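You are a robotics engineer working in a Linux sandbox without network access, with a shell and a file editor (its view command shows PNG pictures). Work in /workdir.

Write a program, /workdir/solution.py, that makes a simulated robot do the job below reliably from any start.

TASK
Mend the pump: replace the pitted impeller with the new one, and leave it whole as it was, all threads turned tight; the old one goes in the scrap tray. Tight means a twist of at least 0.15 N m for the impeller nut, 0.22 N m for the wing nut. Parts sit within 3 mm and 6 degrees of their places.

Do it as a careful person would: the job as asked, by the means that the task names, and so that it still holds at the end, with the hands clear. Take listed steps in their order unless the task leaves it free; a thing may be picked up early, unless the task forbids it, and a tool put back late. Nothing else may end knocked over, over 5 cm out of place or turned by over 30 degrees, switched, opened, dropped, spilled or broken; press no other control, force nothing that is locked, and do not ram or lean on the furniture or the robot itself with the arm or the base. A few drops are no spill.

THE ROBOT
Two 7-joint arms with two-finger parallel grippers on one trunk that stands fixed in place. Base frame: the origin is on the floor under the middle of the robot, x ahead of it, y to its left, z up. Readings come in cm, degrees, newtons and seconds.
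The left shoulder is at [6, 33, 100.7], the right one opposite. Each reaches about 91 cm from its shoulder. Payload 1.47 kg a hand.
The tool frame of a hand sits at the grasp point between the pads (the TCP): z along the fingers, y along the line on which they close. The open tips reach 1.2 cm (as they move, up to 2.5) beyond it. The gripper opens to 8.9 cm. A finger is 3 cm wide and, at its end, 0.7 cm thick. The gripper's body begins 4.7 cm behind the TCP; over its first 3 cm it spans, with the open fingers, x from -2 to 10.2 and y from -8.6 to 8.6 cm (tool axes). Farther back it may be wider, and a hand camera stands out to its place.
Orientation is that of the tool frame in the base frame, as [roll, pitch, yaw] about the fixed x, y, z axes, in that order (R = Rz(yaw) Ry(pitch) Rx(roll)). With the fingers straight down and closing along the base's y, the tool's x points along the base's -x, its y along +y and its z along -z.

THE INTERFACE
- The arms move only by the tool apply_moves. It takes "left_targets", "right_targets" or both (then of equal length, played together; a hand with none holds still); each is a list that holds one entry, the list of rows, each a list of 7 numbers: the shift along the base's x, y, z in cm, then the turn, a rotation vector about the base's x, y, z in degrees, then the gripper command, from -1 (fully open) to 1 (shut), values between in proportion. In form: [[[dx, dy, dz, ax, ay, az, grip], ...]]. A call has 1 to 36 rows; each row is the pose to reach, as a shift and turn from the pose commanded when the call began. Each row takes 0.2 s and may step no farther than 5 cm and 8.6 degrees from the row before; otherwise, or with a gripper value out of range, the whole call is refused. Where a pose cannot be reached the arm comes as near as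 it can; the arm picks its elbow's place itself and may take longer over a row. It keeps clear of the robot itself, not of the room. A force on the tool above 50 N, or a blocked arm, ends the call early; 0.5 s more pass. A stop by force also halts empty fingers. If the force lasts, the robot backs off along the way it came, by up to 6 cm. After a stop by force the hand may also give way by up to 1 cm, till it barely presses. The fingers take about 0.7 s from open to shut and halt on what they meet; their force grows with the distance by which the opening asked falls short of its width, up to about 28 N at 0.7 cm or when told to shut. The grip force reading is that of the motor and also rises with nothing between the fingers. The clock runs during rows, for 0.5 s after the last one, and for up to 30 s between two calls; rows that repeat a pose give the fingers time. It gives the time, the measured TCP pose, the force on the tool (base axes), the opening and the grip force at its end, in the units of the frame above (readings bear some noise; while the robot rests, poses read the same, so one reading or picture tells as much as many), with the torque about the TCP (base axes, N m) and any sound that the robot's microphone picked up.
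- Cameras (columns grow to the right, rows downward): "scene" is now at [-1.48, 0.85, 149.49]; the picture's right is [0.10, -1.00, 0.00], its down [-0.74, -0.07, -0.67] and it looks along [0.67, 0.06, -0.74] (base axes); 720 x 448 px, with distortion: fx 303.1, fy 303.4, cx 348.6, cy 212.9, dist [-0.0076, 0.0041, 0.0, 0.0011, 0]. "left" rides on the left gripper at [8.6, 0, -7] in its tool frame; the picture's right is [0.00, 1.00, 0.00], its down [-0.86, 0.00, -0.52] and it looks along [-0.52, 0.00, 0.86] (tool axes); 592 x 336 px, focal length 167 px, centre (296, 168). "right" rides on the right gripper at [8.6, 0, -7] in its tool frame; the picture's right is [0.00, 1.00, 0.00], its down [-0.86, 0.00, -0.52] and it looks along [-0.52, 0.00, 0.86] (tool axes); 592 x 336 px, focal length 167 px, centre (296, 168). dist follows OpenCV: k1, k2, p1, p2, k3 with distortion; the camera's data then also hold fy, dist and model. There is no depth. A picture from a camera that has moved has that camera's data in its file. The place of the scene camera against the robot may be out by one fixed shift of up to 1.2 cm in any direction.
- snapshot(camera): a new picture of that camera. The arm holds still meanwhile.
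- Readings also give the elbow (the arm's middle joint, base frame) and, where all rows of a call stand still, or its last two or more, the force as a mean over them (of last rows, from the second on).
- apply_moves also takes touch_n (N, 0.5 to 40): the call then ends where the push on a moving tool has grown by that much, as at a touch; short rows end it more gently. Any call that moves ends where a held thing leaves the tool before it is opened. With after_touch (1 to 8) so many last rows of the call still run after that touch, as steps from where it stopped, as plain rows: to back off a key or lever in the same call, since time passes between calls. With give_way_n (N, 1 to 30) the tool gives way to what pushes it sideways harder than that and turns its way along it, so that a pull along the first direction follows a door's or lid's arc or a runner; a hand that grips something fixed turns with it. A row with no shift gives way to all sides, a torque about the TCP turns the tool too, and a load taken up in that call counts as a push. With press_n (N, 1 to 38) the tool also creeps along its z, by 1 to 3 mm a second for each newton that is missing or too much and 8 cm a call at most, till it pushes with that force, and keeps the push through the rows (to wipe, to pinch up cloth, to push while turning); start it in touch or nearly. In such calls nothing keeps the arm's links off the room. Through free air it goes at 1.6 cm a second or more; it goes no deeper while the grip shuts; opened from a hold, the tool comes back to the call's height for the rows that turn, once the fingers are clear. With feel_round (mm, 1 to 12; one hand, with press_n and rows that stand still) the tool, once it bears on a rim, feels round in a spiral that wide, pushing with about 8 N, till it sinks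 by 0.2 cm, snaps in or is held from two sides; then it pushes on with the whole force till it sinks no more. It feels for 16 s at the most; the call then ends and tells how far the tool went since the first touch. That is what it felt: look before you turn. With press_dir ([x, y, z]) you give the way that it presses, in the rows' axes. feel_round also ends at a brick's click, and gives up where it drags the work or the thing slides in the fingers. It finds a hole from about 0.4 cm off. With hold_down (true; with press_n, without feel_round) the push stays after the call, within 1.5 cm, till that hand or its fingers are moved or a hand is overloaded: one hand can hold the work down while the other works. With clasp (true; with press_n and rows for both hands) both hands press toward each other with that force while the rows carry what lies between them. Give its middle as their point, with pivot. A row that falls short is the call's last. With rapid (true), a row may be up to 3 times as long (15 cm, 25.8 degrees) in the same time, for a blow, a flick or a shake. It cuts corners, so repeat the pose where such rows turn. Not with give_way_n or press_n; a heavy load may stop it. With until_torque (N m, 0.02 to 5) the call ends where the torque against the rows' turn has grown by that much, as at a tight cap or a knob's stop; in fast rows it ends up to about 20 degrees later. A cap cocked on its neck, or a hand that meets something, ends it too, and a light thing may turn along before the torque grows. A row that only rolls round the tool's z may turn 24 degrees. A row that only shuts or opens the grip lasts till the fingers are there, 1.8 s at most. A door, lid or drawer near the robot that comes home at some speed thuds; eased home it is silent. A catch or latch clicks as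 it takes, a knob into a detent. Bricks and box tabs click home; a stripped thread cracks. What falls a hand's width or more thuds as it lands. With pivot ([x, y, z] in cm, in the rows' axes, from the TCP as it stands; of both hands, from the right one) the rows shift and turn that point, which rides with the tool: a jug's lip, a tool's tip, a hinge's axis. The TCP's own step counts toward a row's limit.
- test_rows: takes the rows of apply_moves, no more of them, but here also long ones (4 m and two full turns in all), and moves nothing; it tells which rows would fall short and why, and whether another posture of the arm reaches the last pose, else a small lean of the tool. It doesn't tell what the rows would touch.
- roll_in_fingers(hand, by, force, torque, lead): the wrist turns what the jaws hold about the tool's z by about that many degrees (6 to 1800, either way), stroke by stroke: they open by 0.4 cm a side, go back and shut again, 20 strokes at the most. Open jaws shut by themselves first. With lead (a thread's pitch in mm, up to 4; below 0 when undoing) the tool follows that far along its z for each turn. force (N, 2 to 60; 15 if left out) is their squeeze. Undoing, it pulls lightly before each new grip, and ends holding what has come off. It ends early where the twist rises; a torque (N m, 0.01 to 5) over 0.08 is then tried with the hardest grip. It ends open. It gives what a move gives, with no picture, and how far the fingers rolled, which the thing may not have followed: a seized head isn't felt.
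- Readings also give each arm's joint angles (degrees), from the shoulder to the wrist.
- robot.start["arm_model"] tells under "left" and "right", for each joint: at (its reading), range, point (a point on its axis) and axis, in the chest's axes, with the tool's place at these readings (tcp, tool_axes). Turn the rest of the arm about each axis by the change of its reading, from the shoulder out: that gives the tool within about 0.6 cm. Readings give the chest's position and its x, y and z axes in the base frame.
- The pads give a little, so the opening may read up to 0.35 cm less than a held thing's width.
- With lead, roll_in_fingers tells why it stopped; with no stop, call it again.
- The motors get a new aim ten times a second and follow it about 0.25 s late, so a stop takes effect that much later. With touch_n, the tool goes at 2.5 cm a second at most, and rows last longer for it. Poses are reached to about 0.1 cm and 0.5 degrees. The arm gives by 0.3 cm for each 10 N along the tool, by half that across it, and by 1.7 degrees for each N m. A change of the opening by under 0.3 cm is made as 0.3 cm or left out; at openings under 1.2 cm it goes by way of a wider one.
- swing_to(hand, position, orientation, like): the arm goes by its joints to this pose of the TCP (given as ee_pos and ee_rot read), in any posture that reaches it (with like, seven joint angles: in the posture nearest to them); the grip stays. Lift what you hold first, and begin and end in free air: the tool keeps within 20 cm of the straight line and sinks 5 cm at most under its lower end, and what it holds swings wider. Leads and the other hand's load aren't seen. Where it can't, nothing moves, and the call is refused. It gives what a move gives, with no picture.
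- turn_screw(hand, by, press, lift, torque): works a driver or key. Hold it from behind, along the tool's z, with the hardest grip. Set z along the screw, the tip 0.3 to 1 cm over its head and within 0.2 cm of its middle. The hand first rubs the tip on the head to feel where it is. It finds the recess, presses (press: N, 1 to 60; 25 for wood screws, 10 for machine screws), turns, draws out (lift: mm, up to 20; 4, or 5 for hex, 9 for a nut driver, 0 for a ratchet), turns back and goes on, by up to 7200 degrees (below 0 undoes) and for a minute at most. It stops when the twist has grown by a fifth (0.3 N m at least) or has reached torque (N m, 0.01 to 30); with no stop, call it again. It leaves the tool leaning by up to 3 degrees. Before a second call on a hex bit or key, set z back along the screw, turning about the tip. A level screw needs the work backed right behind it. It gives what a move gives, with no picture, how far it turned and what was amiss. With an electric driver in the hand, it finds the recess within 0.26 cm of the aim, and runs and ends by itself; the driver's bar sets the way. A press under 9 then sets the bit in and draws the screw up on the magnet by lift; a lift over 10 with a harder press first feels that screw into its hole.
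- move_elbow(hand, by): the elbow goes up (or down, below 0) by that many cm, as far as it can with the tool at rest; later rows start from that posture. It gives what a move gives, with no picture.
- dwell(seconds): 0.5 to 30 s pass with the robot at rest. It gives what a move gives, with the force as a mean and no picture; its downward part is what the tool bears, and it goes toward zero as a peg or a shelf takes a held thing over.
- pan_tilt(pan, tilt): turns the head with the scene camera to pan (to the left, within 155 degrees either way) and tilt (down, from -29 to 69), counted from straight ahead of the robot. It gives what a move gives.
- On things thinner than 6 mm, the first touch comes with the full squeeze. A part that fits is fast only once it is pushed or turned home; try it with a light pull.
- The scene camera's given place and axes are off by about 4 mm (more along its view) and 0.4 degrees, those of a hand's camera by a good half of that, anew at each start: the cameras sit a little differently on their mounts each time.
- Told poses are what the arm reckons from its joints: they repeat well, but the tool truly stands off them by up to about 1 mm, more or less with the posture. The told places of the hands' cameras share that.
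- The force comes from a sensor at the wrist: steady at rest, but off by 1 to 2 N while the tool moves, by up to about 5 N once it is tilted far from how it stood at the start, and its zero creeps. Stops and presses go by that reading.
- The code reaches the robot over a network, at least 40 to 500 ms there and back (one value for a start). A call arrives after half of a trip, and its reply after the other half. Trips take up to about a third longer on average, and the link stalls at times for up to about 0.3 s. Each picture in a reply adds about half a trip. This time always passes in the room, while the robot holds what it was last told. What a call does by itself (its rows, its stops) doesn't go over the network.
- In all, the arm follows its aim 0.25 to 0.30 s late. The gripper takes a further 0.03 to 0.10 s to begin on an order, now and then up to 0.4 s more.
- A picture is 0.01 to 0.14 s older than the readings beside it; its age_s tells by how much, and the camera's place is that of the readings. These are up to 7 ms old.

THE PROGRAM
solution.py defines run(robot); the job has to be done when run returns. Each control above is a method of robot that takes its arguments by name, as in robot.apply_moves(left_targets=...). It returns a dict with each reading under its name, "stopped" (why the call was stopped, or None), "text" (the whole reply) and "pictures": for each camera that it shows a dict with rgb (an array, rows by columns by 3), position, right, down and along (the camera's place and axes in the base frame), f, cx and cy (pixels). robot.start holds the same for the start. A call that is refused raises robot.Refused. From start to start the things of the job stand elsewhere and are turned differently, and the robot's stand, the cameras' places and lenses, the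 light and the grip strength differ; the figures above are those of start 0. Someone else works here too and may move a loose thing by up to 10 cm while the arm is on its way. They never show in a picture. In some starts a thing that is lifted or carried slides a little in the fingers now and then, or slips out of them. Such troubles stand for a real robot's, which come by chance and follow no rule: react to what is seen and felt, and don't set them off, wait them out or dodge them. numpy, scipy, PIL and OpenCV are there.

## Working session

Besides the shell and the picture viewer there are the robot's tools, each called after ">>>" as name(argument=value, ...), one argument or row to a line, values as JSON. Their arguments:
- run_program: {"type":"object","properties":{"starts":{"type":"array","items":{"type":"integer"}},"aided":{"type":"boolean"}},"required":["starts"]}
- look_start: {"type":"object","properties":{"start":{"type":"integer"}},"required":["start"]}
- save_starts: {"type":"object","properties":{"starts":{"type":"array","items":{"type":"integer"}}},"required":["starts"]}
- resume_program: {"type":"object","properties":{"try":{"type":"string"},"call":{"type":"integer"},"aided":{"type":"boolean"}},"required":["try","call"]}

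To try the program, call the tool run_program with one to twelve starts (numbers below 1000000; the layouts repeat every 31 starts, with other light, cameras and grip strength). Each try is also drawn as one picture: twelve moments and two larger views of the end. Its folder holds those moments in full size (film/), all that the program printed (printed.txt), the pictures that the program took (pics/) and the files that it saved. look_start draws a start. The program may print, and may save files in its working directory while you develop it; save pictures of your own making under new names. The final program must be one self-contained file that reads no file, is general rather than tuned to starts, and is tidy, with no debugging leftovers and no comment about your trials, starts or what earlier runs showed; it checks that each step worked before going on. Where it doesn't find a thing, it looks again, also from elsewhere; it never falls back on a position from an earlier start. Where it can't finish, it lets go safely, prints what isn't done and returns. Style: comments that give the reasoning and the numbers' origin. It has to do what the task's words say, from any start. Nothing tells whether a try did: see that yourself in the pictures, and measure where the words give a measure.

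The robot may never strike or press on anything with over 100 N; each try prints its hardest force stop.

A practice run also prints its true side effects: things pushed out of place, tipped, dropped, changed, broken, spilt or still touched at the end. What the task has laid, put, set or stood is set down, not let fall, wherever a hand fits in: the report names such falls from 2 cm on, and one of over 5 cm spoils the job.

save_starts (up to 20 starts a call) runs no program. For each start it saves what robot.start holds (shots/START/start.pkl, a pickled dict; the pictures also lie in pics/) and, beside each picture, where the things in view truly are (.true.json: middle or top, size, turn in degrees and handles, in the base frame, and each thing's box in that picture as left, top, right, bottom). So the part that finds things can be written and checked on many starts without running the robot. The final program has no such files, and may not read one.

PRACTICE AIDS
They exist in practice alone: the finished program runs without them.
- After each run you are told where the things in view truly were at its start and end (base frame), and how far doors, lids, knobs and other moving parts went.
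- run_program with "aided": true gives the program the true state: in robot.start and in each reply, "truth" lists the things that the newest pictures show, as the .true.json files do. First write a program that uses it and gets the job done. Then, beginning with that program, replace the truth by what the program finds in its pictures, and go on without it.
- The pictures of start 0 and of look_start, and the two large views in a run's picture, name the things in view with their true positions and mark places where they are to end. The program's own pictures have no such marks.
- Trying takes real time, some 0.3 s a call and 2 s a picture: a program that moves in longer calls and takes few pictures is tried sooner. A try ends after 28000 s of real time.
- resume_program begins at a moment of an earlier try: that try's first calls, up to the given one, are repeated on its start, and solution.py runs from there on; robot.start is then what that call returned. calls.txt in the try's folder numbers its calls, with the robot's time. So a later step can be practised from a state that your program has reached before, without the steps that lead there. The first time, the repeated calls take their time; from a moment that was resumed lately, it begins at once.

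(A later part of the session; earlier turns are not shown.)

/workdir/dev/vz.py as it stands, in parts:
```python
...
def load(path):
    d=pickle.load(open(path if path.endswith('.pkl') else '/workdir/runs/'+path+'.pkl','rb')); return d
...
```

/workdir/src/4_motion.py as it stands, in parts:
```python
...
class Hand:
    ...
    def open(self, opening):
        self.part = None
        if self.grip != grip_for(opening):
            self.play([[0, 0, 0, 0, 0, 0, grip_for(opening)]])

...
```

View /workdir/runs/014_start1/film.png

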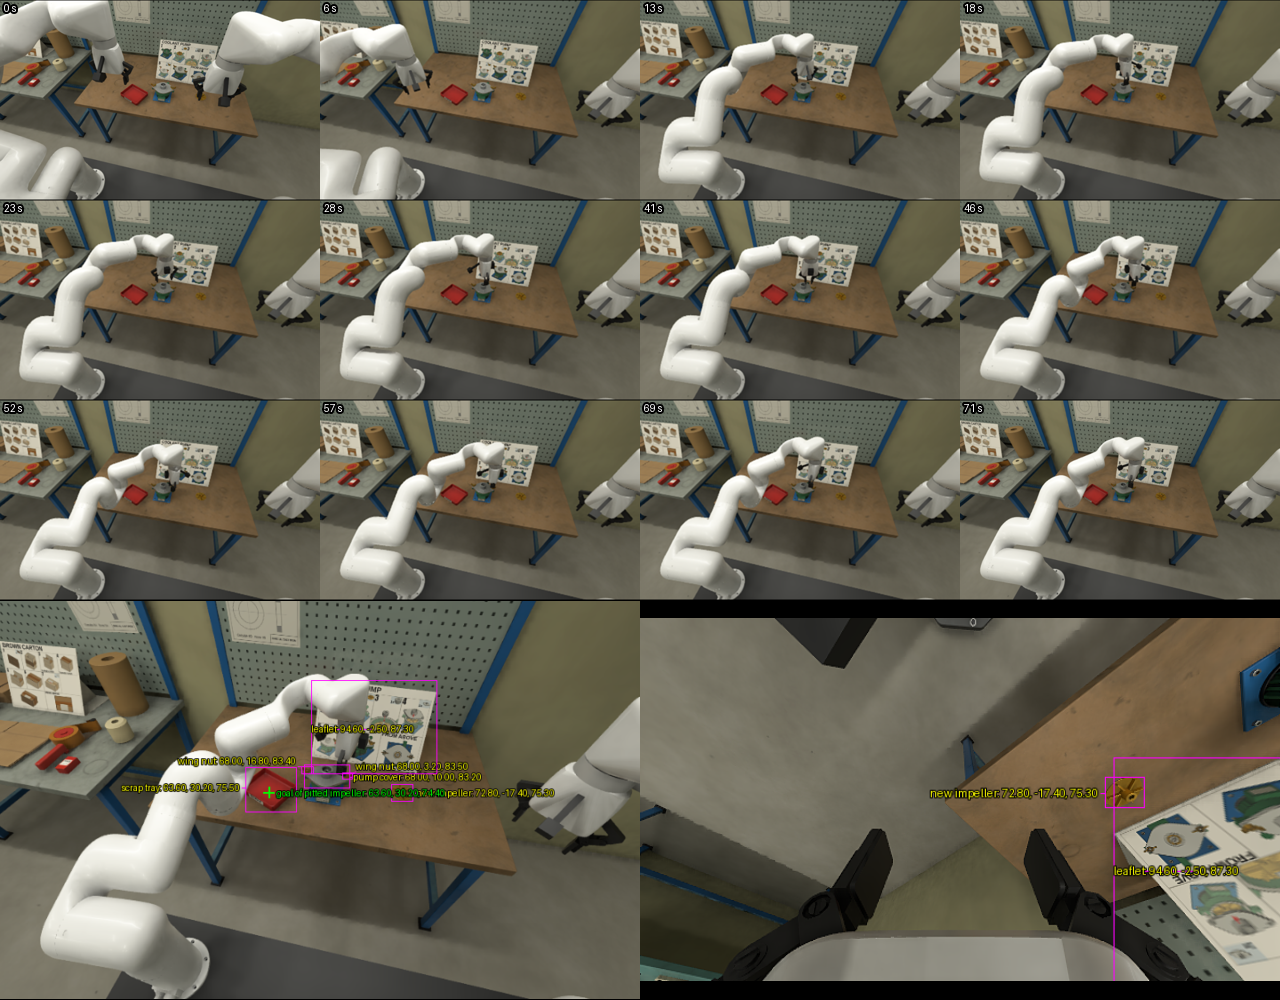

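```bash
cd /workdir; cat > dev/t16.py <<'E'
import pickle,numpy as np
for s in range(31):
    d=pickle.load(open(f'/workdir/shots/{s}/start.pkl','rb'))
    print(s,d['left_joint angles'],d['left_elbow'],d['right_joint angles'],d['right_elbow'])
print(d['arm_model'])
E
python3 dev/t16.py; grep -c . runs/014_start0/printed.txt; grep -n "Trouble\|OUT" runs/014_start[04]/printed.txt | cut -c1-200
```

```text
0 [37.5, -22.6, -16.0, 124.6, -6.2, 77.3, -156.0] [1.7, 38.2, 129.7] [82.1, -29.1, -47.8, 118.5, -21.4, 82.7, -139.0] [8.3, -44.61, 128.02]
1 [84.1, -48.1, -42.0, 116.2, -30.7, 101.5, -133.8] [7.49, 52.51, 123.21] [58.2, -21.8, -19.7, 114.6, -7.2, 85.9, -139.6] [4.18, -39.32, 129.7]
2 [52.9, -22.4, -15.9, 111.5, -6.0, 90.1, -141.8] [3.2, 39.0, 129.7] [77.8, -35.9, -45.2, 123.6, -24.9, 84.1, -138.7] [6.6, -47.69, 126.59]
3 [70.8, -31.3, -53.6, 120.3, -25.1, 80.5, -154.0] [5.88, 46.19, 127.4] [84.4, -24.7, -49.4, 114.6, -18.7, 82.4, -139.6] [9.1, -42.51, 128.7]
4 [83.3, -18.4, -50.0, 116.7, -14.5, 75.8, -141.7] [9.31, 39.49, 129.61] [78.7, -33.8, -44.1, 117.8, -22.8, 88.0, -139.6] [6.99, -46.6, 127.09]
5 [52.5, -8.9, -22.6, 113.2, -3.5, 75.1, -149.0] [7.81, 34.0, 130.38] [64.2, -35.1, -24.9, 118.1, -14.0, 94.3, -137.7] [2.39, -45.61, 127.39]
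6 [84.8, -37.8, -46.7, 116.7, -26.7, 91.1, -135.7] [8.39, 48.4, 126.0] [54.5, -19.2, -16.3, 108.8, -5.3, 89.7, -140.9] [4.4, -37.8, 130.0]
7 [60.5, -28.0, -22.2, 115.3, -10.2, 90.9, -139.5] [3.1, 42.19, 128.91] [71.9, -14.7, -40.1, 111.9, -9.5, 79.6, -145.5] [8.13, -37.5, 130.1]
8 [84.2, -46.6, -42.7, 115.9, -30.2, 100.3, -134.0] [7.7, 51.91, 123.62] [57.7, -10.5, -28.2, 117.1, -5.2, 72.3, -148.4] [7.68, -35.01, 130.39]
9 [83.7, -44.3, -44.4, 118.3, -29.5, 95.7, -134.5] [7.71, 51.1, 124.3] [84.0, -18.6, -50.4, 115.6, -14.6, 76.9, -141.4] [9.4, -39.59, 129.48]
10 [83.6, -46.7, -43.2, 118.0, -30.4, 98.4, -134.1] [7.5, 51.98, 123.6] [30.4, -4.7, 0.1, 111.4, 0.0, 73.3, -149.6] [8.4, -31.61, 130.29]
11 [82.6, -38.1, -49.2, 126.0, -28.2, 82.2, -135.6] [7.98, 48.79, 125.87] [60.2, -11.4, -30.1, 113.9, -5.9, 76.0, -148.0] [7.6, -35.5, 130.3]
12 [62.1, -25.5, -22.8, 111.7, -9.6, 91.9, -139.0] [3.9, 41.23, 129.21] [58.1, -22.7, -19.7, 112.7, -7.5, 88.8, -140.0] [3.91, -39.7, 129.59]
13 [51.6, -18.5, -13.8, 111.8, -4.3, 86.2, -141.1] [4.2, 37.28, 130.09] [63.5, -34.1, -24.9, 120.2, -13.6, 91.2, -137.8] [2.38, -45.07, 127.62]
14 [53.1, -20.3, -15.4, 109.4, -5.3, 90.3, -141.6] [3.9, 38.2, 129.89] [63.3, -40.7, -24.3, 120.2, -15.7, 97.6, -137.7] [1.01, -47.8, 126.01]
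15 [60.9, -23.6, -22.0, 116.0, -8.7, 86.1, -138.8] [4.18, 40.32, 129.49] [80.9, -32.7, -48.3, 124.0, -24.3, 80.0, -138.1] [7.81, -46.29, 127.31]
16 [63.0, -20.7, -34.6, 120.7, -11.9, 76.8, -147.1] [5.78, 40.01, 129.61] [56.2, -18.9, -17.5, 115.1, -5.7, 83.1, -139.7] [4.71, -37.82, 130.0]
17 [34.4, -8.6, -6.0, 111.4, -0.9, 77.2, -151.4] [6.99, 33.0, 130.52] [57.8, -22.4, -19.6, 114.9, -7.2, 86.3, -139.8] [3.99, -39.51, 129.71]
18 [63.6, -35.5, -24.6, 118.5, -14.0, 94.3, -137.9] [2.1, 45.69, 127.3] [56.6, -18.5, -17.7, 114.2, -5.6, 83.6, -139.6] [4.78, -37.72, 130.1]
19 [39.7, -14.3, -14.0, 120.1, -3.6, 73.8, -153.0] [5.01, 35.5, 130.4] [77.3, -38.3, -41.3, 114.9, -24.2, 95.2, -139.5] [6.09, -48.39, 126.11]
20 [53.6, -22.0, -16.5, 119.1, -6.2, 82.1, -140.9] [3.41, 39.01, 129.69] [80.9, -31.3, -47.3, 120.6, -22.7, 82.4, -138.7] [7.9, -45.61, 127.59]
21 [61.1, -25.1, -22.5, 117.4, -9.4, 86.2, -138.9] [3.89, 41.01, 129.31] [85.6, -22.9, -50.9, 115.8, -17.9, 79.5, -139.6] [9.4, -41.7, 129.03]
22 [27.6, -5.1, 2.4, 111.8, 0.3, 73.3, -150.0] [8.2, 31.6, 130.41] [77.5, -37.3, -43.2, 119.6, -24.4, 89.4, -139.3] [6.3, -48.1, 126.27]
23 [39.5, -15.7, -14.4, 118.8, -4.0, 76.5, -153.5] [4.52, 35.9, 130.3] [84.1, -25.7, -49.6, 116.9, -19.6, 80.9, -139.2] [9.0, -43.02, 128.59]
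24 [82.9, -39.9, -47.5, 122.8, -28.3, 87.1, -135.4] [7.91, 49.4, 125.5] [55.9, -19.1, -17.5, 116.6, -5.6, 81.9, -139.8] [4.59, -37.91, 129.99]
25 [60.8, -31.7, -23.0, 118.7, -11.8, 90.8, -139.1] [2.3, 43.81, 128.21] [57.9, -26.7, -20.7, 119.8, -9.2, 85.5, -139.9] [2.91, -41.4, 129.09]
26 [37.6, -23.0, -16.6, 128.2, -6.7, 74.1, -155.9] [1.5, 38.41, 129.61] [79.8, -31.9, -48.3, 125.5, -23.8, 78.2, -138.6] [7.61, -45.99, 127.42]
27 [36.1, -24.3, -15.2, 119.1, -6.2, 84.4, -157.2] [0.82, 38.51, 129.48] [60.7, -30.1, -22.9, 119.5, -11.2, 88.6, -139.0] [2.59, -43.23, 128.5]
28 [37.5, -21.8, -15.4, 121.5, -5.8, 79.7, -155.8] [1.9, 37.91, 129.82] [63.7, -31.9, -24.7, 117.7, -12.8, 91.7, -138.0] [2.89, -44.2, 128.11]
29 [37.8, -22.3, -16.4, 127.1, -6.4, 74.6, -155.7] [1.78, 38.1, 129.69] [59.7, -25.4, -21.9, 120.5, -9.2, 83.4, -139.1] [3.6, -41.11, 129.31]
30 [38.3, -18.7, -14.6, 118.1, -4.8, 80.2, -154.7] [3.2, 36.9, 130.09] [80.1, -33.4, -47.3, 123.5, -24.2, 81.3, -138.2] [7.5, -46.61, 127.11]
{'left': {'at': [38.29, -18.72, -14.63, 118.12, -4.79, 80.17, -154.71], 'range': [[-175.0, 175.0], [-116.0, 118.0], [-175.0, 175.0], [-3.0, 181.0], [-175.0, 175.0], [-95.0, 178.0], [-175.0, 175.0]], 'point': [[6.0, 33.0, 0.0], [6.0, 33.0, 0.0], [-1.38, 38.83, 27.75], [3.22, 36.89, 29.38], [35.21, 22.52, 31.08], [35.21, 22.52, 31.08], [42.08, 19.3, 21.37]], 'axis': [[0.0, 0.0, -1.0], [0.6197, 0.7848, 0.0], [0.2519, -0.1989, -0.9471], [0.4118, 0.9077, -0.0811], [-0.8911, 0.4197, 0.1724], [0.4263, 0.9046, 0.0011], [0.001, -0.0017, 1.0]], 'slides': [False, False, False, False, False, False, False], 'tcp': [42.06, 19.33, 6.39], 'tool_axes': [[-1.0, -0.001, 0.001], [-0.001, 1.0, 0.0017], [-0.001, 0.0017, -1.0]]}, 'right': {'at': [80.07, -33.39, -47.32, 123.55, -24.18, 81.32, -138.21], 'range': [[-175.0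, 175.0], [-116.0, 118.0], [-175.0, 175.0], [-3.0, 181.0], [-175.0, 175.0], [-95.0, 178.0], [-175.0, 175.0]], 'point': [[6.0, -33.0, 0.0], [6.0, -33.0, 0.0], [3.22, -48.88, 24.46], [7.53, -46.62, 26.42], [35.69, -25.72, 28.26], [35.69, -25.72, 28.26], [41.37, -20.66, 18.56]], 'axis': [[0.0, 0.0, 1.0], [-0.985, 0.1725, 0.0], [-0.0949, -0.5421, 0.8349], [-0.5619, 0.7215, 0.4046], [0.7373, 0.6586, -0.1504], [-0.6662, 0.7458, -0.0003], [0.0006, 0.0001, -1.0]], 'slides': [False, False, False, False, False, False, False], 'tcp': [41.38, -20.66, 3.59], 'tool_axes': [[-1.0, 0.0003, -0.0006], [0.0003, 1.0, 0.0001], [0.0006, 0.0001, -1.0]]}}
337
runs/014_start0/printed.txt:89:Trouble in the step 'take off a wing nut': it slipped out of the fingers.
runs/014_start0/printed.txt:218:Trouble in the step 'take off the cover': there is no room to set it down.
runs/014_start0/printed.txt:243:Trouble in the step 'take off the cover': there is no room to set it down.
runs/014_start0/printed.txt:265:Trouble in the step 'take off the cover': there is no room to set it down.
runs/014_start0/printed.txt:287:Trouble in the step 'take off the cover': there is no room to set it down.
runs/014_start0/printed.txt:309:Trouble in the step 'take off the cover': there is no room to set it down.
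runs/014_start0/printed.txt:330:Trouble in the step 'take off the cover': there is no room to set it down.
runs/014_start4/printed.txt:156:Trouble in the step 'take off a wing nut': it slipped out of the fingers.
runs/014_start4/printed.txt:213:Trouble in the step 'take off the cover': there is no room to set it down.
runs/014_start4/printed.txt:238:Trouble in the step 'take off the cover': there is no room to set it down.
runs/014_start4/printed.txt:262:Trouble in the step 'take off the cover': there is no room to set it down.
runs/014_start4/printed.txt:285:Trouble in the step 'take off the cover': there is no room to set it down.
runs/014_start4/printed.txt:307:Trouble in the step 'take off the cover': there is no room to set it down.
runs/014_start4/printed.txt:328:Trouble in the step 'take off the cover': there is no room to set it down.
```

```bash
cd /workdir; ls; cat build.sh; wc -l src/*.py dev/*.py; cat src/1_head.py src/2_models.py
```

```text
build.sh
dev
lib0.py
m.png
m2.png
mont.py
pics
runs
shots
solution.py
src
start0
summ.py
#!/bin/bash
# build.sh [debug]
cd /workdir; cat src/[1-9]_*.py > solution.py; [ "$1" = debug ] && cat dev/hook.py >> solution.py; python3 -m pyflakes solution.py 2>/dev/null; python3 -c "import ast;ast.parse(open('/workdir/solution.py').read())"; wc -l solution.py
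   13 src/1_head.py
  115 src/2_models.py
  344 src/3_vision.py
  187 src/4_motion.py
  609 src/5_job.py
   45 dev/dims.py
   24 dev/env.py
   48 dev/hook.py
    2 dev/shapes0.py
   20 dev/t1.py
   15 dev/t10.py
    4 dev/t11.py
   14 dev/t12.py
   14 dev/t13.py
    9 dev/t14.py
    8 dev/t15.py
    5 dev/t16.py
    9 dev/t2.py
   15 dev/t3.py
   22 dev/t4.py
   17 dev/t5.py
   34 dev/t6.py
   31 dev/t7.py
   23 dev/t8.py
   16 dev/t9.py
   41 dev/vz.py
 1684 total
"""Replace the pitted impeller of the coolant pump with the new one.

The order is that of the leaflet: wing nuts, cover, impeller nut and old impeller come off; the new
impeller, its nut, the cover and the wing nuts go on. Parts wait on the bench in between.

Lengths are in cm, angles in degrees, all in the robot's base frame. A pose is (x, y, z, yaw) of the
middle of a part's foot.
"""
import cv2
import numpy as np
from scipy.optimize import least_squares
from scipy.spatial.transform import Rotation


# ----------------------------------------------------------------------------------------------
# Geometry helpers and the shapes of the parts
# ----------------------------------------------------------------------------------------------

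UP = np.array([0.0, 0.0, 1.0])


def wrap(angle, period=360.0):
    """The angle brought within half a period of zero."""
    return (angle + period / 2) % period - period / 2


def heading(angle):
    return np.array([np.cos(np.radians(angle)), np.sin(np.radians(angle))])


def distance(a, b):
    """Distance on the bench, heights aside."""
    return float(np.hypot(a[0] - b[0], a[1] - b[1]))


def placed(points, pose):
    """Points of a part's own frame in the base frame."""
    c, s = heading(pose[3])
    return np.asarray(points) @ np.array([[c, s, 0], [-s, c, 0], [0, 0, 1]]) + pose[:3]


def finger_reach(opening):
    """How far the fingertips stand beyond the TCP: they swing on 5.5 cm links."""
    return np.sqrt(5.467 ** 2 - (opening / 2 - 0.935) ** 2) - 3.0


def circle(radius, z, x=0.0, corners=48, start=0.0):
    return np.array([[x, 0, z] + radius * np.append(heading(start + 360 * i / corners), 0)
                     for i in range(corners)])


def cylinder(radius, foot, top, x=0.0):
    return np.vstack([circle(radius, foot, x), circle(radius, top, x)])


def box(xs, ys, zs):
    return np.array([[x, y, z] for x in xs for y in ys for z in zs], float)


class Shape:
    """A part as the cameras and the fingers meet it.

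    solids: convex bodies (as their corners) whose joint outline is the part's outline.
    holes: rims on its top that are dark inside.
    level: the height over its foot at which most of its outline lies.
    period: the turn after which its outline repeats (0: it is round).
    """

    def __init__(self, colour, solids, holes, level, period):
        self.colour, self.solids, self.holes = colour, solids, holes
        self.level, self.period = level, period
        corners = np.vstack(solids)
        self.radius = float(np.hypot(corners[:, 0], corners[:, 1]).max())
        self.height = float(corners[:, 2].max())


# The sizes below were measured in close pictures of the parts; rounded edges count as a little less.
STUD_SPAN = 6.8
WING = np.array([[x, y, z] for y in (-0.17, 0.17)
                 for x, z in ((0.6, 0.25), (0.96, 0.25), (1.88, 1.3), (1.82, 2.04), (1.56, 2.2), (0.6, 1.24))])
WING_NUT = Shape("brass", [np.vstack([circle(0.8, 0), circle(0.68, 1.27)]), WING, WING * [-1, 1, 1]],
                 [circle(0.41, 1.27)], level=1.2, period=180)
COVER = Shape("steel", [np.vstack([cylinder(5.36, 0.43, 0.88), cylinder(1.17, 0.43, 0.88, STUD_SPAN),
                                   cylinder(1.17, 0.43, 0.88, -STUD_SPAN)]), cylinder(2.1, 0.88, 3.55)],
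              [circle(1.5, 3.54)], level=0.9, period=180)
# The nut's bright side mirrors the bench, so only its upper part has an outline to rely on.
NUT = Shape("steel", [cylinder(1.06, 1.2, 1.58)], [circle(0.42, 1.58)], level=1.5, period=0)
NEW_IMPELLER, OLD_IMPELLER = (
    Shape(colour, [cylinder(3.78, 0, 0.23), cylinder(1.08, 0.23, 2.55)],
          [circle(0.585, 2.52, corners=6, start=30)], level=0.2, period=0) for colour in ("brass", "rust"))
TRAY = Shape("red", [box((-7.9, 7.9), (-6.4, 6.4), (0, 3))], [], level=2, period=180)
TRAY_FLOOR = 0.4
TRAY_RIM = np.vstack([box((-8, 8), np.linspace(-6.5, 6.5, 11), (3,)), box(np.linspace(-8, 8, 13), (-6.5, 6.5), (3,))])

# The pump's pose is that of its cover. It stands this high over the bench; the boss is its top.
PUMP_HEIGHT = 7.4
BOSS_TOP = 3.6
STUD_TOP = 1.75
# Points on the pump's body, for keeping clear: housing, ears, studs, the spout or the junction box
# on either side, and the foot plate.
PUMP_BODY = np.vstack([circle(5.6, 0.5), box(np.linspace(-8.7, 8.7, 13), (-1.2, 1.2), (0.5,)),
                       box((-STUD_SPAN, 0, STUD_SPAN), (0,), (STUD_TOP,)),
                       box(np.linspace(-3.2, 3.2, 5), (-7.9, -6.7, 6.7, 7.9), (-0.2,)),
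                       box(np.linspace(-6.2, 6.2, 9), np.linspace(-6.2, 6.2, 9), (-6.2,))])
# Both threads are right-handed M8 x 1.25: a nut is free once its foot is about level with the tip.
LEAD = 0.125 / 360


class Part:
    """A part that is handled.

    seat: its pose on the pump, in the pump's frame.
    width: the opening read when it is held; opening: the one to come down on it with.
    bite: how high over its foot the fingertips end. That keeps them 0.2 cm or more off what it sits on.
    grip_yaw: the hand's yaw against the part's, give or take half a turn (None: any).
    thread: how far its foot rises before it is free; tight: the twist that the task asks for.
    """

    def __init__(self, name, shape, seat, width, opening, bite, grip_yaw=None, thread=0.0, tight=0.0):
        self.name, self.shape, self.seat = name, shape, np.array(seat, float)
        self.width, self.opening, self.bite, self.grip_yaw = width, opening, bite, grip_yaw
        self.thread, self.tight = thread, tight
        self.pose = None  # where it was last seen or let go

    def grasp_point(self, foot, rotation):
        """The TCP for taking it there. The corner of a tilted finger, 1.5 cm off its middle, dips."""
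        along = rotation.apply(UP)
        return foot[:3] + UP * (self.bite + 1.5 * np.hypot(*along[:2])) - finger_reach(self.width) * along
```

```bash
cd /workdir; cat src/3_vision.py
```

```text
# ----------------------------------------------------------------------------------------------
# Seeing
# ----------------------------------------------------------------------------------------------

# Colours are told apart by u = log(R/G) and v = log(G/B), which shadows leave alone. The bench top
# fills most of every picture and serves as the colour card: each picture is balanced so that the
# wood has its usual colour.
WOOD_U, WOOD_V = 0.22, 0.34


def ramp(x, zero, one):
    return np.clip((x - zero) / (one - zero), 0, 1)


def sample(image, pixels):
    """The image between its pixels, 0 outside of it."""
    pixels = np.float32(pixels)
    return cv2.remap(image, pixels[..., 0], pixels[..., 1], cv2.INTER_LINEAR)


def fill(mask, corners):
    hull = cv2.convexHull(np.float32(np.clip(corners, -1e4, 1e4)))
    cv2.fillConvexPoly(mask, np.int32(np.round(hull * 16)), 1, shift=4)


class View:
    """One picture with its camera.

    mount: the correction of the told camera, as a shift and a turn in the camera's own axes.
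    hand: TCP, tool rotation and opening, if the camera rides on a hand that hides part of the view.
    """

    def __init__(self, picture, mount=np.zeros(6), hand=None):
        self.rgb = np.float32(picture["rgb"])
        self.told_place = np.array(picture["position"], float)
        self.told_axes = Rotation.from_matrix(
            np.array([picture["right"], picture["down"], picture["along"]], float).T).as_matrix()
        self.focal = np.array([picture["f"], picture.get("fy", picture["f"])], float)
        self.centre = np.array([picture["cx"], picture["cy"]], float)
        self.lens = picture.get("dist")
        self.remount(mount)
        self.clear = self._unhidden(hand)
        self._balance()
        self._colours = {}

    def remount(self, mount):
        self.place = self.told_place + self.told_axes @ mount[:3]
        self.axes = self.told_axes @ Rotation.from_rotvec(mount[3:], degrees=True).as_matrix()

    def project(self, points):
        seen = (np.asarray(points, float) - self.place) @ self.axes
        xy = seen[..., :2] / np.maximum(seen[..., 2:], 0.05)
        if self.lens is not None:
            k1, k2, p1, p2, k3 = self.lens
            xy = np.clip(xy, -2, 2)
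            x, y = xy[..., 0], xy[..., 1]
            r = x * x + y * y
            radial = 1 + r * (k1 + r * (k2 + r * k3))
            xy = np.stack([x * radial + 2 * p1 * x * y + p2 * (r + 2 * x * x),
                           y * radial + p1 * (r + 2 * y * y) + 2 * p2 * x * y], -1)
        return self.centre + self.focal * xy

    def _unhidden(self, hand):
        """1 where the picture shows the room, 0 on the hand's own fingers and body."""
        hidden = np.zeros(self.rgb.shape[:2], np.uint8)
        if hand is not None:
            tcp, rotation, opening = hand
            pad, tip = opening / 2, finger_reach(opening)
            bodies = [box((-9, 2.3), (-9, 9), (-4.4, -5))]
            for side in (-1, 1):
                fingertip = box((-1.6, 1.6), side * np.array([pad - 0.1, pad + 0.9]), (tip + 0.1, tip - 4))
                finger = box((-1.7, 1.7), side * np.array([pad, pad + 1.6]), (tip - 1.4, tip - 6))
                knuckle = box((-2, 2), side * np.array([pad - 0.1, pad + 2.4]), (tip - 3.6,))
                root = box((-2, 2), side * np.array([1.5, pad + 5]), (-4.7,))
                bodies += [fingertip, finger, np.vstack([knuckle, root])]
            for body in bodies:
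                fill(hidden, self.project(rotation.apply(body) + tcp))
        hidden[[0, 1, -2, -1], :] = hidden[:, [0, 1, -2, -1]] = 1
        return np.float32(1 - hidden)

    def hide(self, shape, pose):
        """Count what a held part covers as hidden."""
        hidden = np.zeros(self.clear.shape, np.uint8)
        for solid in shape.solids:
            fill(hidden, self.project(placed(np.vstack([solid, solid * [1, 1, 0] - [0, 0, 0.5]]), pose)))
        self.clear = self.clear * (1 - cv2.dilate(hidden, np.ones((11, 11), np.uint8)))

    def _balance(self):
        logs = np.log(cv2.GaussianBlur(self.rgb, (0, 0), 0.8) + 3)
        u, v = logs[..., 0] - logs[..., 1], logs[..., 1] - logs[..., 2]
        # The wood is the commonest brown; its colour is so even that the mode is sharp. Under a warm
        # cast grey things look brown too, so the deeper browns count for more.
        brown = (self.clear > 0) & (abs(u - WOOD_U) < 0.17) & (abs(v - WOOD_V) < 0.19) & (logs[..., 1] > 3.5)
        wood = np.array([WOOD_U, WOOD_V, np.log(100)])
        if brown.sum() > 500:
            counts, us, vs = np.histogram2d(u[brown], v[brown], bins=34, weights=np.exp(5 * (u + v)[brown]))
            i, j = np.unravel_index(cv2.GaussianBlur(counts, (0, 0), 1).argmax(), counts.shape)
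            brown &= (abs(u - us[i:i + 2].mean()) < 0.05) & (abs(v - vs[j:j + 2].mean()) < 0.06)
            wood = np.array([np.median(channel[brown]) for channel in (u, v, logs[..., 1])])
        self.u, self.v = np.float32(u - wood[0] + WOOD_U), np.float32(v - wood[1] + WOOD_V)
        self.light = np.float32(np.exp(logs[..., 1] - wood[2]))
        self.rgb = cv2.GaussianBlur(self.rgb, (0, 0), 0.6) / np.float32(np.exp(wood[2]))

    def colour(self, name):
        """How surely each pixel has that colour, from 0 to 1. Limits lie midway between colours."""
        if name not in self._colours:
            u, v, light = self.u, self.v, self.light
            tests = {
                "wood": lambda: [ramp(abs(u - WOOD_U), 0.1, 0.05), ramp(abs(v - WOOD_V), 0.14, 0.08),
                                 ramp(light, 0.3, 0.45)],
                "steel": lambda: [ramp(u + 0.6 * v, 0.36, 0.22), ramp(u, -0.24, -0.12),
                                  ramp(v, -0.25, -0.1), ramp(light, 0.2, 0.35)],
                "brass": lambda: [ramp(v - 0.12 * np.minimum(1, 2 - light), 0.36, 0.62), ramp(u, -0.15, 0),
                                  ramp(u, 0.95, 0.75)],
                # Rust has the hue of the wood at 0.6 of its brightness. On a log scale that step is
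                # the same in the light and in the hand's shadow.
                "rust": lambda: [ramp(np.log(light), 0, -1), ramp(u, -0.1, 0.03), ramp(u, 0.75, 0.55),
                                 ramp(v, 0.85, 0.65)],
                "red": lambda: [ramp(u, 0.5, 0.8), ramp(v, 0.55, 0.35)],
                "green": lambda: [ramp(u, -0.2, -0.4), ramp(v, 0.05, 0.2)],
                "blue": lambda: [ramp(u, -0.15, -0.35), ramp(v, -0.05, -0.2)],
            }[name]()
            self._colours[name] = np.float32(np.min(tests, axis=0))
        return self._colours[name]

    def from_above(self, image, middle, z, half, step):
        """The image as a map of the level z: rows run along x, columns along y."""
        offsets = step * np.arange(-round(half / step), round(half / step) + 1)
        x, y = np.meshgrid(middle[0] + offsets, middle[1] + offsets, indexing="ij")
        return sample(image, self.project(np.stack([x, y, np.full_like(x, z)], -1)))

    def onto_level(self, points, z):
        """Where the sight lines through these points meet the level z."""
        rays = points - self.place
        return self.place[:2] + rays[:, :2] * ((z - self.place[2]) / np.minimum(rays[:, 2:], -0.5))


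def match(view, shape, near, radius, avoid=()):
    """Search a level for a part, within radius of the pose near. Gives the score and the pose.

    The score is the share of the part's colour inside its outline less that in a band round it:
    1 for a clean sight. Hidden pixels count for neither. avoid lists (place, radius) to leave out.
    """
    step = max(0.06, shape.radius / 30, radius / 160)
    band = max(2, round(min(0.8, 0.45 * shape.radius) / step))
    margin = round((shape.radius + 1.5 * shape.height) / step) + band
    span = max(1, round(radius / step))
    level = near[2] + shape.level
    half = (span + margin) * step
    clear = view.from_above(view.clear, near, level, half, step)
    votes = view.from_above(view.clear * (2 * view.colour(shape.colour) - 1), near, level, half, step)
    offsets = step * np.arange(-span, span + 1)
    x, y = np.meshgrid(near[0] + offsets, near[1] + offsets, indexing="ij")
    outside = np.hypot(x - near[0], y - near[1]) > radius + step
    for place, clearing in avoid:
        outside |= np.hypot(x - place[0], y - place[1]) < clearing
    best = (-1.0, np.array(near, float))
    for yaw in near[3] + (np.arange(-0.5, 0.5, 1 / 24) * shape.period if shape.period else np.zeros(1)):
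        pose = np.append(near[:3], yaw)
        inner = np.zeros((2 * margin + 1,) * 2, np.uint8)
        for solid in shape.solids:
            fill(inner, (view.onto_level(placed(solid, pose), level) - near[:2])[:, ::-1] / step + margin)
        outer = cv2.dilate(inner, cv2.getStructuringElement(cv2.MORPH_ELLIPSE, (2 * band + 1,) * 2)) - inner
        scores = 0
        for sign, zone in ((0.5, inner), (-0.5, outer)):
            zone = np.float32(zone / max(1, zone.sum()))
            seen = cv2.matchTemplate(clear, zone, cv2.TM_CCORR)
            scores = scores + sign * cv2.matchTemplate(votes, zone, cv2.TM_CCORR) / np.maximum(seen, 0.45)
        scores[outside] = -1
        i, j = np.unravel_index(scores.argmax(), scores.shape)
        if scores[i, j] > best[0]:
            best = (float(scores[i, j]), pose + [offsets[i], offsets[j], 0, 0])
    return best


def along_outline(view, corners, pose):
    """Points 1.5 px apart on the outline of a convex body, with the outward normals in the picture."""
    pixels = view.project(placed(corners, pose))
    order = cv2.convexHull(np.float32(pixels), returnPoints=False)[:, 0]
    order = np.append(order, order[0])
    sides = np.diff(pixels[order], axis=0)
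    lengths = np.maximum(np.linalg.norm(sides, axis=1), 1e-6)
    ends = np.append(0, np.cumsum(lengths))
    spots = np.arange(0.5, ends[-1], max(1.5, ends[-1] / 400))
    k = np.searchsorted(ends, spots, side="right") - 1
    share = ((spots - ends[k]) / lengths[k])[:, None]
    points = corners[order[k]] * (1 - share) + corners[order[k + 1]] * share
    normals = sides[k][:, ::-1] * [1, -1] / lengths[k, None]
    normals *= np.sign(np.sum(normals * (pixels[order[k]] - pixels.mean(0)), axis=1))[:, None]
    return points, normals


def find_edges(view, shape, pose, reach):
    """Pair points on the part's outline and holes with the edges within reach (px) of them.

    Gives the points in the part's frame, their normals, the edges' pixels and a weight for each.
    """
    steps = np.arange(-reach - 2, reach + 2.1, 0.5)
    covers = []
    for solid in shape.solids:
        covers.append(np.zeros(view.clear.shape, np.float32))
        fill(covers[-1], view.project(placed(solid, pose)))
    covered = np.sum(covers, axis=0)
    found = []
    for index, corners in enumerate(shape.solids + shape.holes):
        points, normals = along_outline(view, corners, pose)
        if not len(points):
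            continue
        pixels = view.project(placed(points, pose))
        across = pixels[:, None] + steps[:, None] * normals[:, None]
        rgb = sample(view.rgb, across)
        slope = np.linalg.norm(rgb[:, 6:-2] - rgb[:, 2:-6], axis=2)
        if index < len(covers):
            visible = sample(covered - covers[index], (pixels + 1.5 * normals)[None])[0] < 0.1
            inside = sample(view.colour(shape.colour), across)
        else:
            visible = True
            inside = -np.log(rgb.sum(2) + 0.1)
        visible = visible & (sample(view.clear, pixels[:, None] + [[-1.5], [1.5]] * normals[:, None]).min(1) > 0.9)
        # The colour says which edge is the part's; the steepest slope says just where it lies.
        drop = np.clip(inside[:, :-8] - inside[:, 8:], 0, 1)
        merit = slope * drop * np.exp(-0.5 * (steps[4:-4] / reach) ** 2)
        rows, k = np.arange(len(points)), merit.argmax(1)
        window = np.exp(-0.5 * (steps[4:-4] - steps[4:-4][k, None]) ** 2 / 1.2 ** 2) * slope ** 2
        shift = window @ steps[4:-4] / (window.sum(1) + 1e-9)
        weights = ramp(drop[rows, k], 0.2, 0.6) * ramp(slope[rows, k], 0.03, 0.12)
        found.append([part[visible] for part in (points, normals, pixels + shift[:, None] * normals, weights)])
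    return [np.concatenate(parts) for parts in zip(*found)]


def fit(views, shape, pose, freedom, mount=None):
    """Fit a part's pose to the edges in one or more views. Gives pose, share of fitting edges, mount.

    freedom: how far x, y, z and yaw may be off. With mount, the camera's mount is fitted too; it
    is told to about 0.25 cm and 0.25 degrees.
    """
    start = np.append(pose, np.zeros(6) if mount is None else mount)
    prior = np.append(pose, np.zeros(6))
    spread = np.append(freedom, np.full(6, 0.0 if mount is None else 0.25))
    free = spread > 0
    state = start.copy()

    def misses(values, edges):
        state[free] = values
        result = []
        for view, (points, normals, pixels, _) in zip(views, edges):
            if mount is not None:
                view.remount(state[4:])
            result.append(np.sum((view.project(placed(points, state[:4])) - pixels) * normals, axis=1))
        return np.concatenate(result)

    def costs(values, edges, weights, scale):
        miss = misses(values, edges)
        # Neighbouring edge points err alike, so each counts for little against the prior.
        return np.append(0.5 * weights * miss / np.sqrt(1 + abs(miss) / scale),
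                         (values - prior[free]) / spread[free])

    for reach in (5, 3.5, 2.5, 2):
        edges = [find_edges(view, shape, state[:4], reach) for view in views]
        weights = np.concatenate([edge[3] for edge in edges])
        if weights.sum() < 8:
            return np.array(pose, float), 0.0, mount
        values = least_squares(costs, state[free], args=(edges, weights, reach / 8), max_nfev=12).x
        miss = misses(values, edges)
    return state[:4], float(np.mean((abs(miss) < 1) & (weights > 0.3))), state[4:]


def vane_yaw(views, pose):
    """The yaw of an impeller (it repeats every 60 degrees) and how well its vanes show, up to 6.

    Each vane's top is lighter than the flank that faces the camera. The vanes lie a little
    behind the corners of the six-sided bore, and are swept back.
    """
    top = np.linspace([0.51, 1.5, 0.93], [0.72, 3.2, 0.93], 12)
    yaws = pose[3] + np.arange(-30, 30, 0.5)
    scores = np.zeros(len(yaws))
    for view in views:
        light = np.log(view.rgb[..., :2].sum(2) + 0.1)
        for i, yaw in enumerate(yaws):
            for vane in range(6):
                turned = np.append(pose[:3], yaw + 60 * vane)
                facing = np.sign((view.place - placed(top[6], turned))[:2] @ heading(turned[3]))
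                pixels = view.project(placed([top, top + [0.17 * facing, 0, -0.48]], turned))
                upper, lower = sample(light, pixels)
                scores[i] += np.tanh(4 * np.mean((upper - lower) * sample(view.clear, pixels).min(0)))
    peak = yaws[scores.argmax()]
    offsets = wrap(yaws - peak, 60)
    weights = np.maximum(scores - 0.6 * scores.max(), 1e-9) * (abs(offsets) < 6)
    return peak + weights @ offsets / weights.sum(), scores.max() / len(views)


class BenchMap:
    """The bench from above, as the head's camera shows it."""

    MIDDLE, HALF, STEP = np.array([60.0, 0.0]), 65.0, 0.5

    def __init__(self, view, z):
        self.view, self.z = view, z
        offsets = np.arange(-self.HALF, self.HALF + 0.1, self.STEP)
        self.places = np.stack(np.meshgrid(offsets, offsets, indexing="ij"), -1) + self.MIDDLE
        # The bench's front face is of the same wood as its top, but much darker.
        bare = self.layer("wood") & (view.from_above(view.light, self.MIDDLE, z, self.HALF, self.STEP) > 0.68)
        count, labels, stats, _ = cv2.connectedComponentsWithStats(np.uint8(bare))
        self.bare = labels == 1 + np.argmax(stats[1:, cv2.CC_STAT_AREA]) if count > 1 else bare
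        # Specks of a cell or two are stains.
        self.bare = cv2.morphologyEx(np.uint8(self.bare), cv2.MORPH_CLOSE, np.ones((3, 3), np.uint8))
        self._room = self.STEP * cv2.distanceTransform(self.bare, cv2.DIST_L2, 5)

    def layer(self, colour):
        return self.view.from_above(self.view.colour(colour), self.MIDDLE, self.z, self.HALF, self.STEP) > 0.5

    def room(self, places):
        """How far the bare bench extends round each of these places."""
        cells = np.int32(np.round((places[..., :2] - self.MIDDLE + self.HALF) / self.STEP))
        cells = np.clip(cells, 0, len(self._room) - 1)
        return self._room[cells[..., 0], cells[..., 1]]

    def pumps(self):
        """Places that may be the pump, the likeliest first.

        It is green on a blue plate and has bench round it, which the leaflet's drawings have not.
        """
        green, blue = self.layer("green"), self.layer("blue")
        painted = cv2.morphologyEx(np.uint8(green | blue), cv2.MORPH_CLOSE, np.ones((5, 5), np.uint8))
        count, labels = cv2.connectedComponents(painted)
        found = []
        for label in range(1, count):
            blob = labels == label
            rim = (cv2.dilate(np.uint8(blob), np.ones((9, 9), np.uint8)) > 0) & ~blob
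            score = min((blob & green).sum(), (blob & blue).sum()) * self.bare[rim].mean() * self.STEP ** 2
            if score > 2:
                found.append((score, self.places[blob].mean(0)))
        return [place for _, place in sorted(found, key=lambda entry: -entry[0])]

    def leaflet(self, pump):
        """Points on the leaflet: a white card that stands behind the pump and leans back by 20 degrees."""
        x, y = np.moveaxis(self.places - pump[:2], -1, 0)
        # The pump's own top, as grey as the card, shows up to 16 cm behind its foot.
        white = self.layer("steel") & (x > 8) & (abs(y) < 32) & ((x > 17) | (abs(y) > 11))
        white = cv2.morphologyEx(np.uint8(white), cv2.MORPH_OPEN, np.ones((3, 3), np.uint8))
        columns = np.flatnonzero(white.any(0))[::3]
        feet = self.places[white.argmax(0)[columns], columns]
        return np.array([[x + 0.36 * up, y, self.z + up] for x, y in feet for up in range(0, 24, 2)]).reshape(-1, 3)
```

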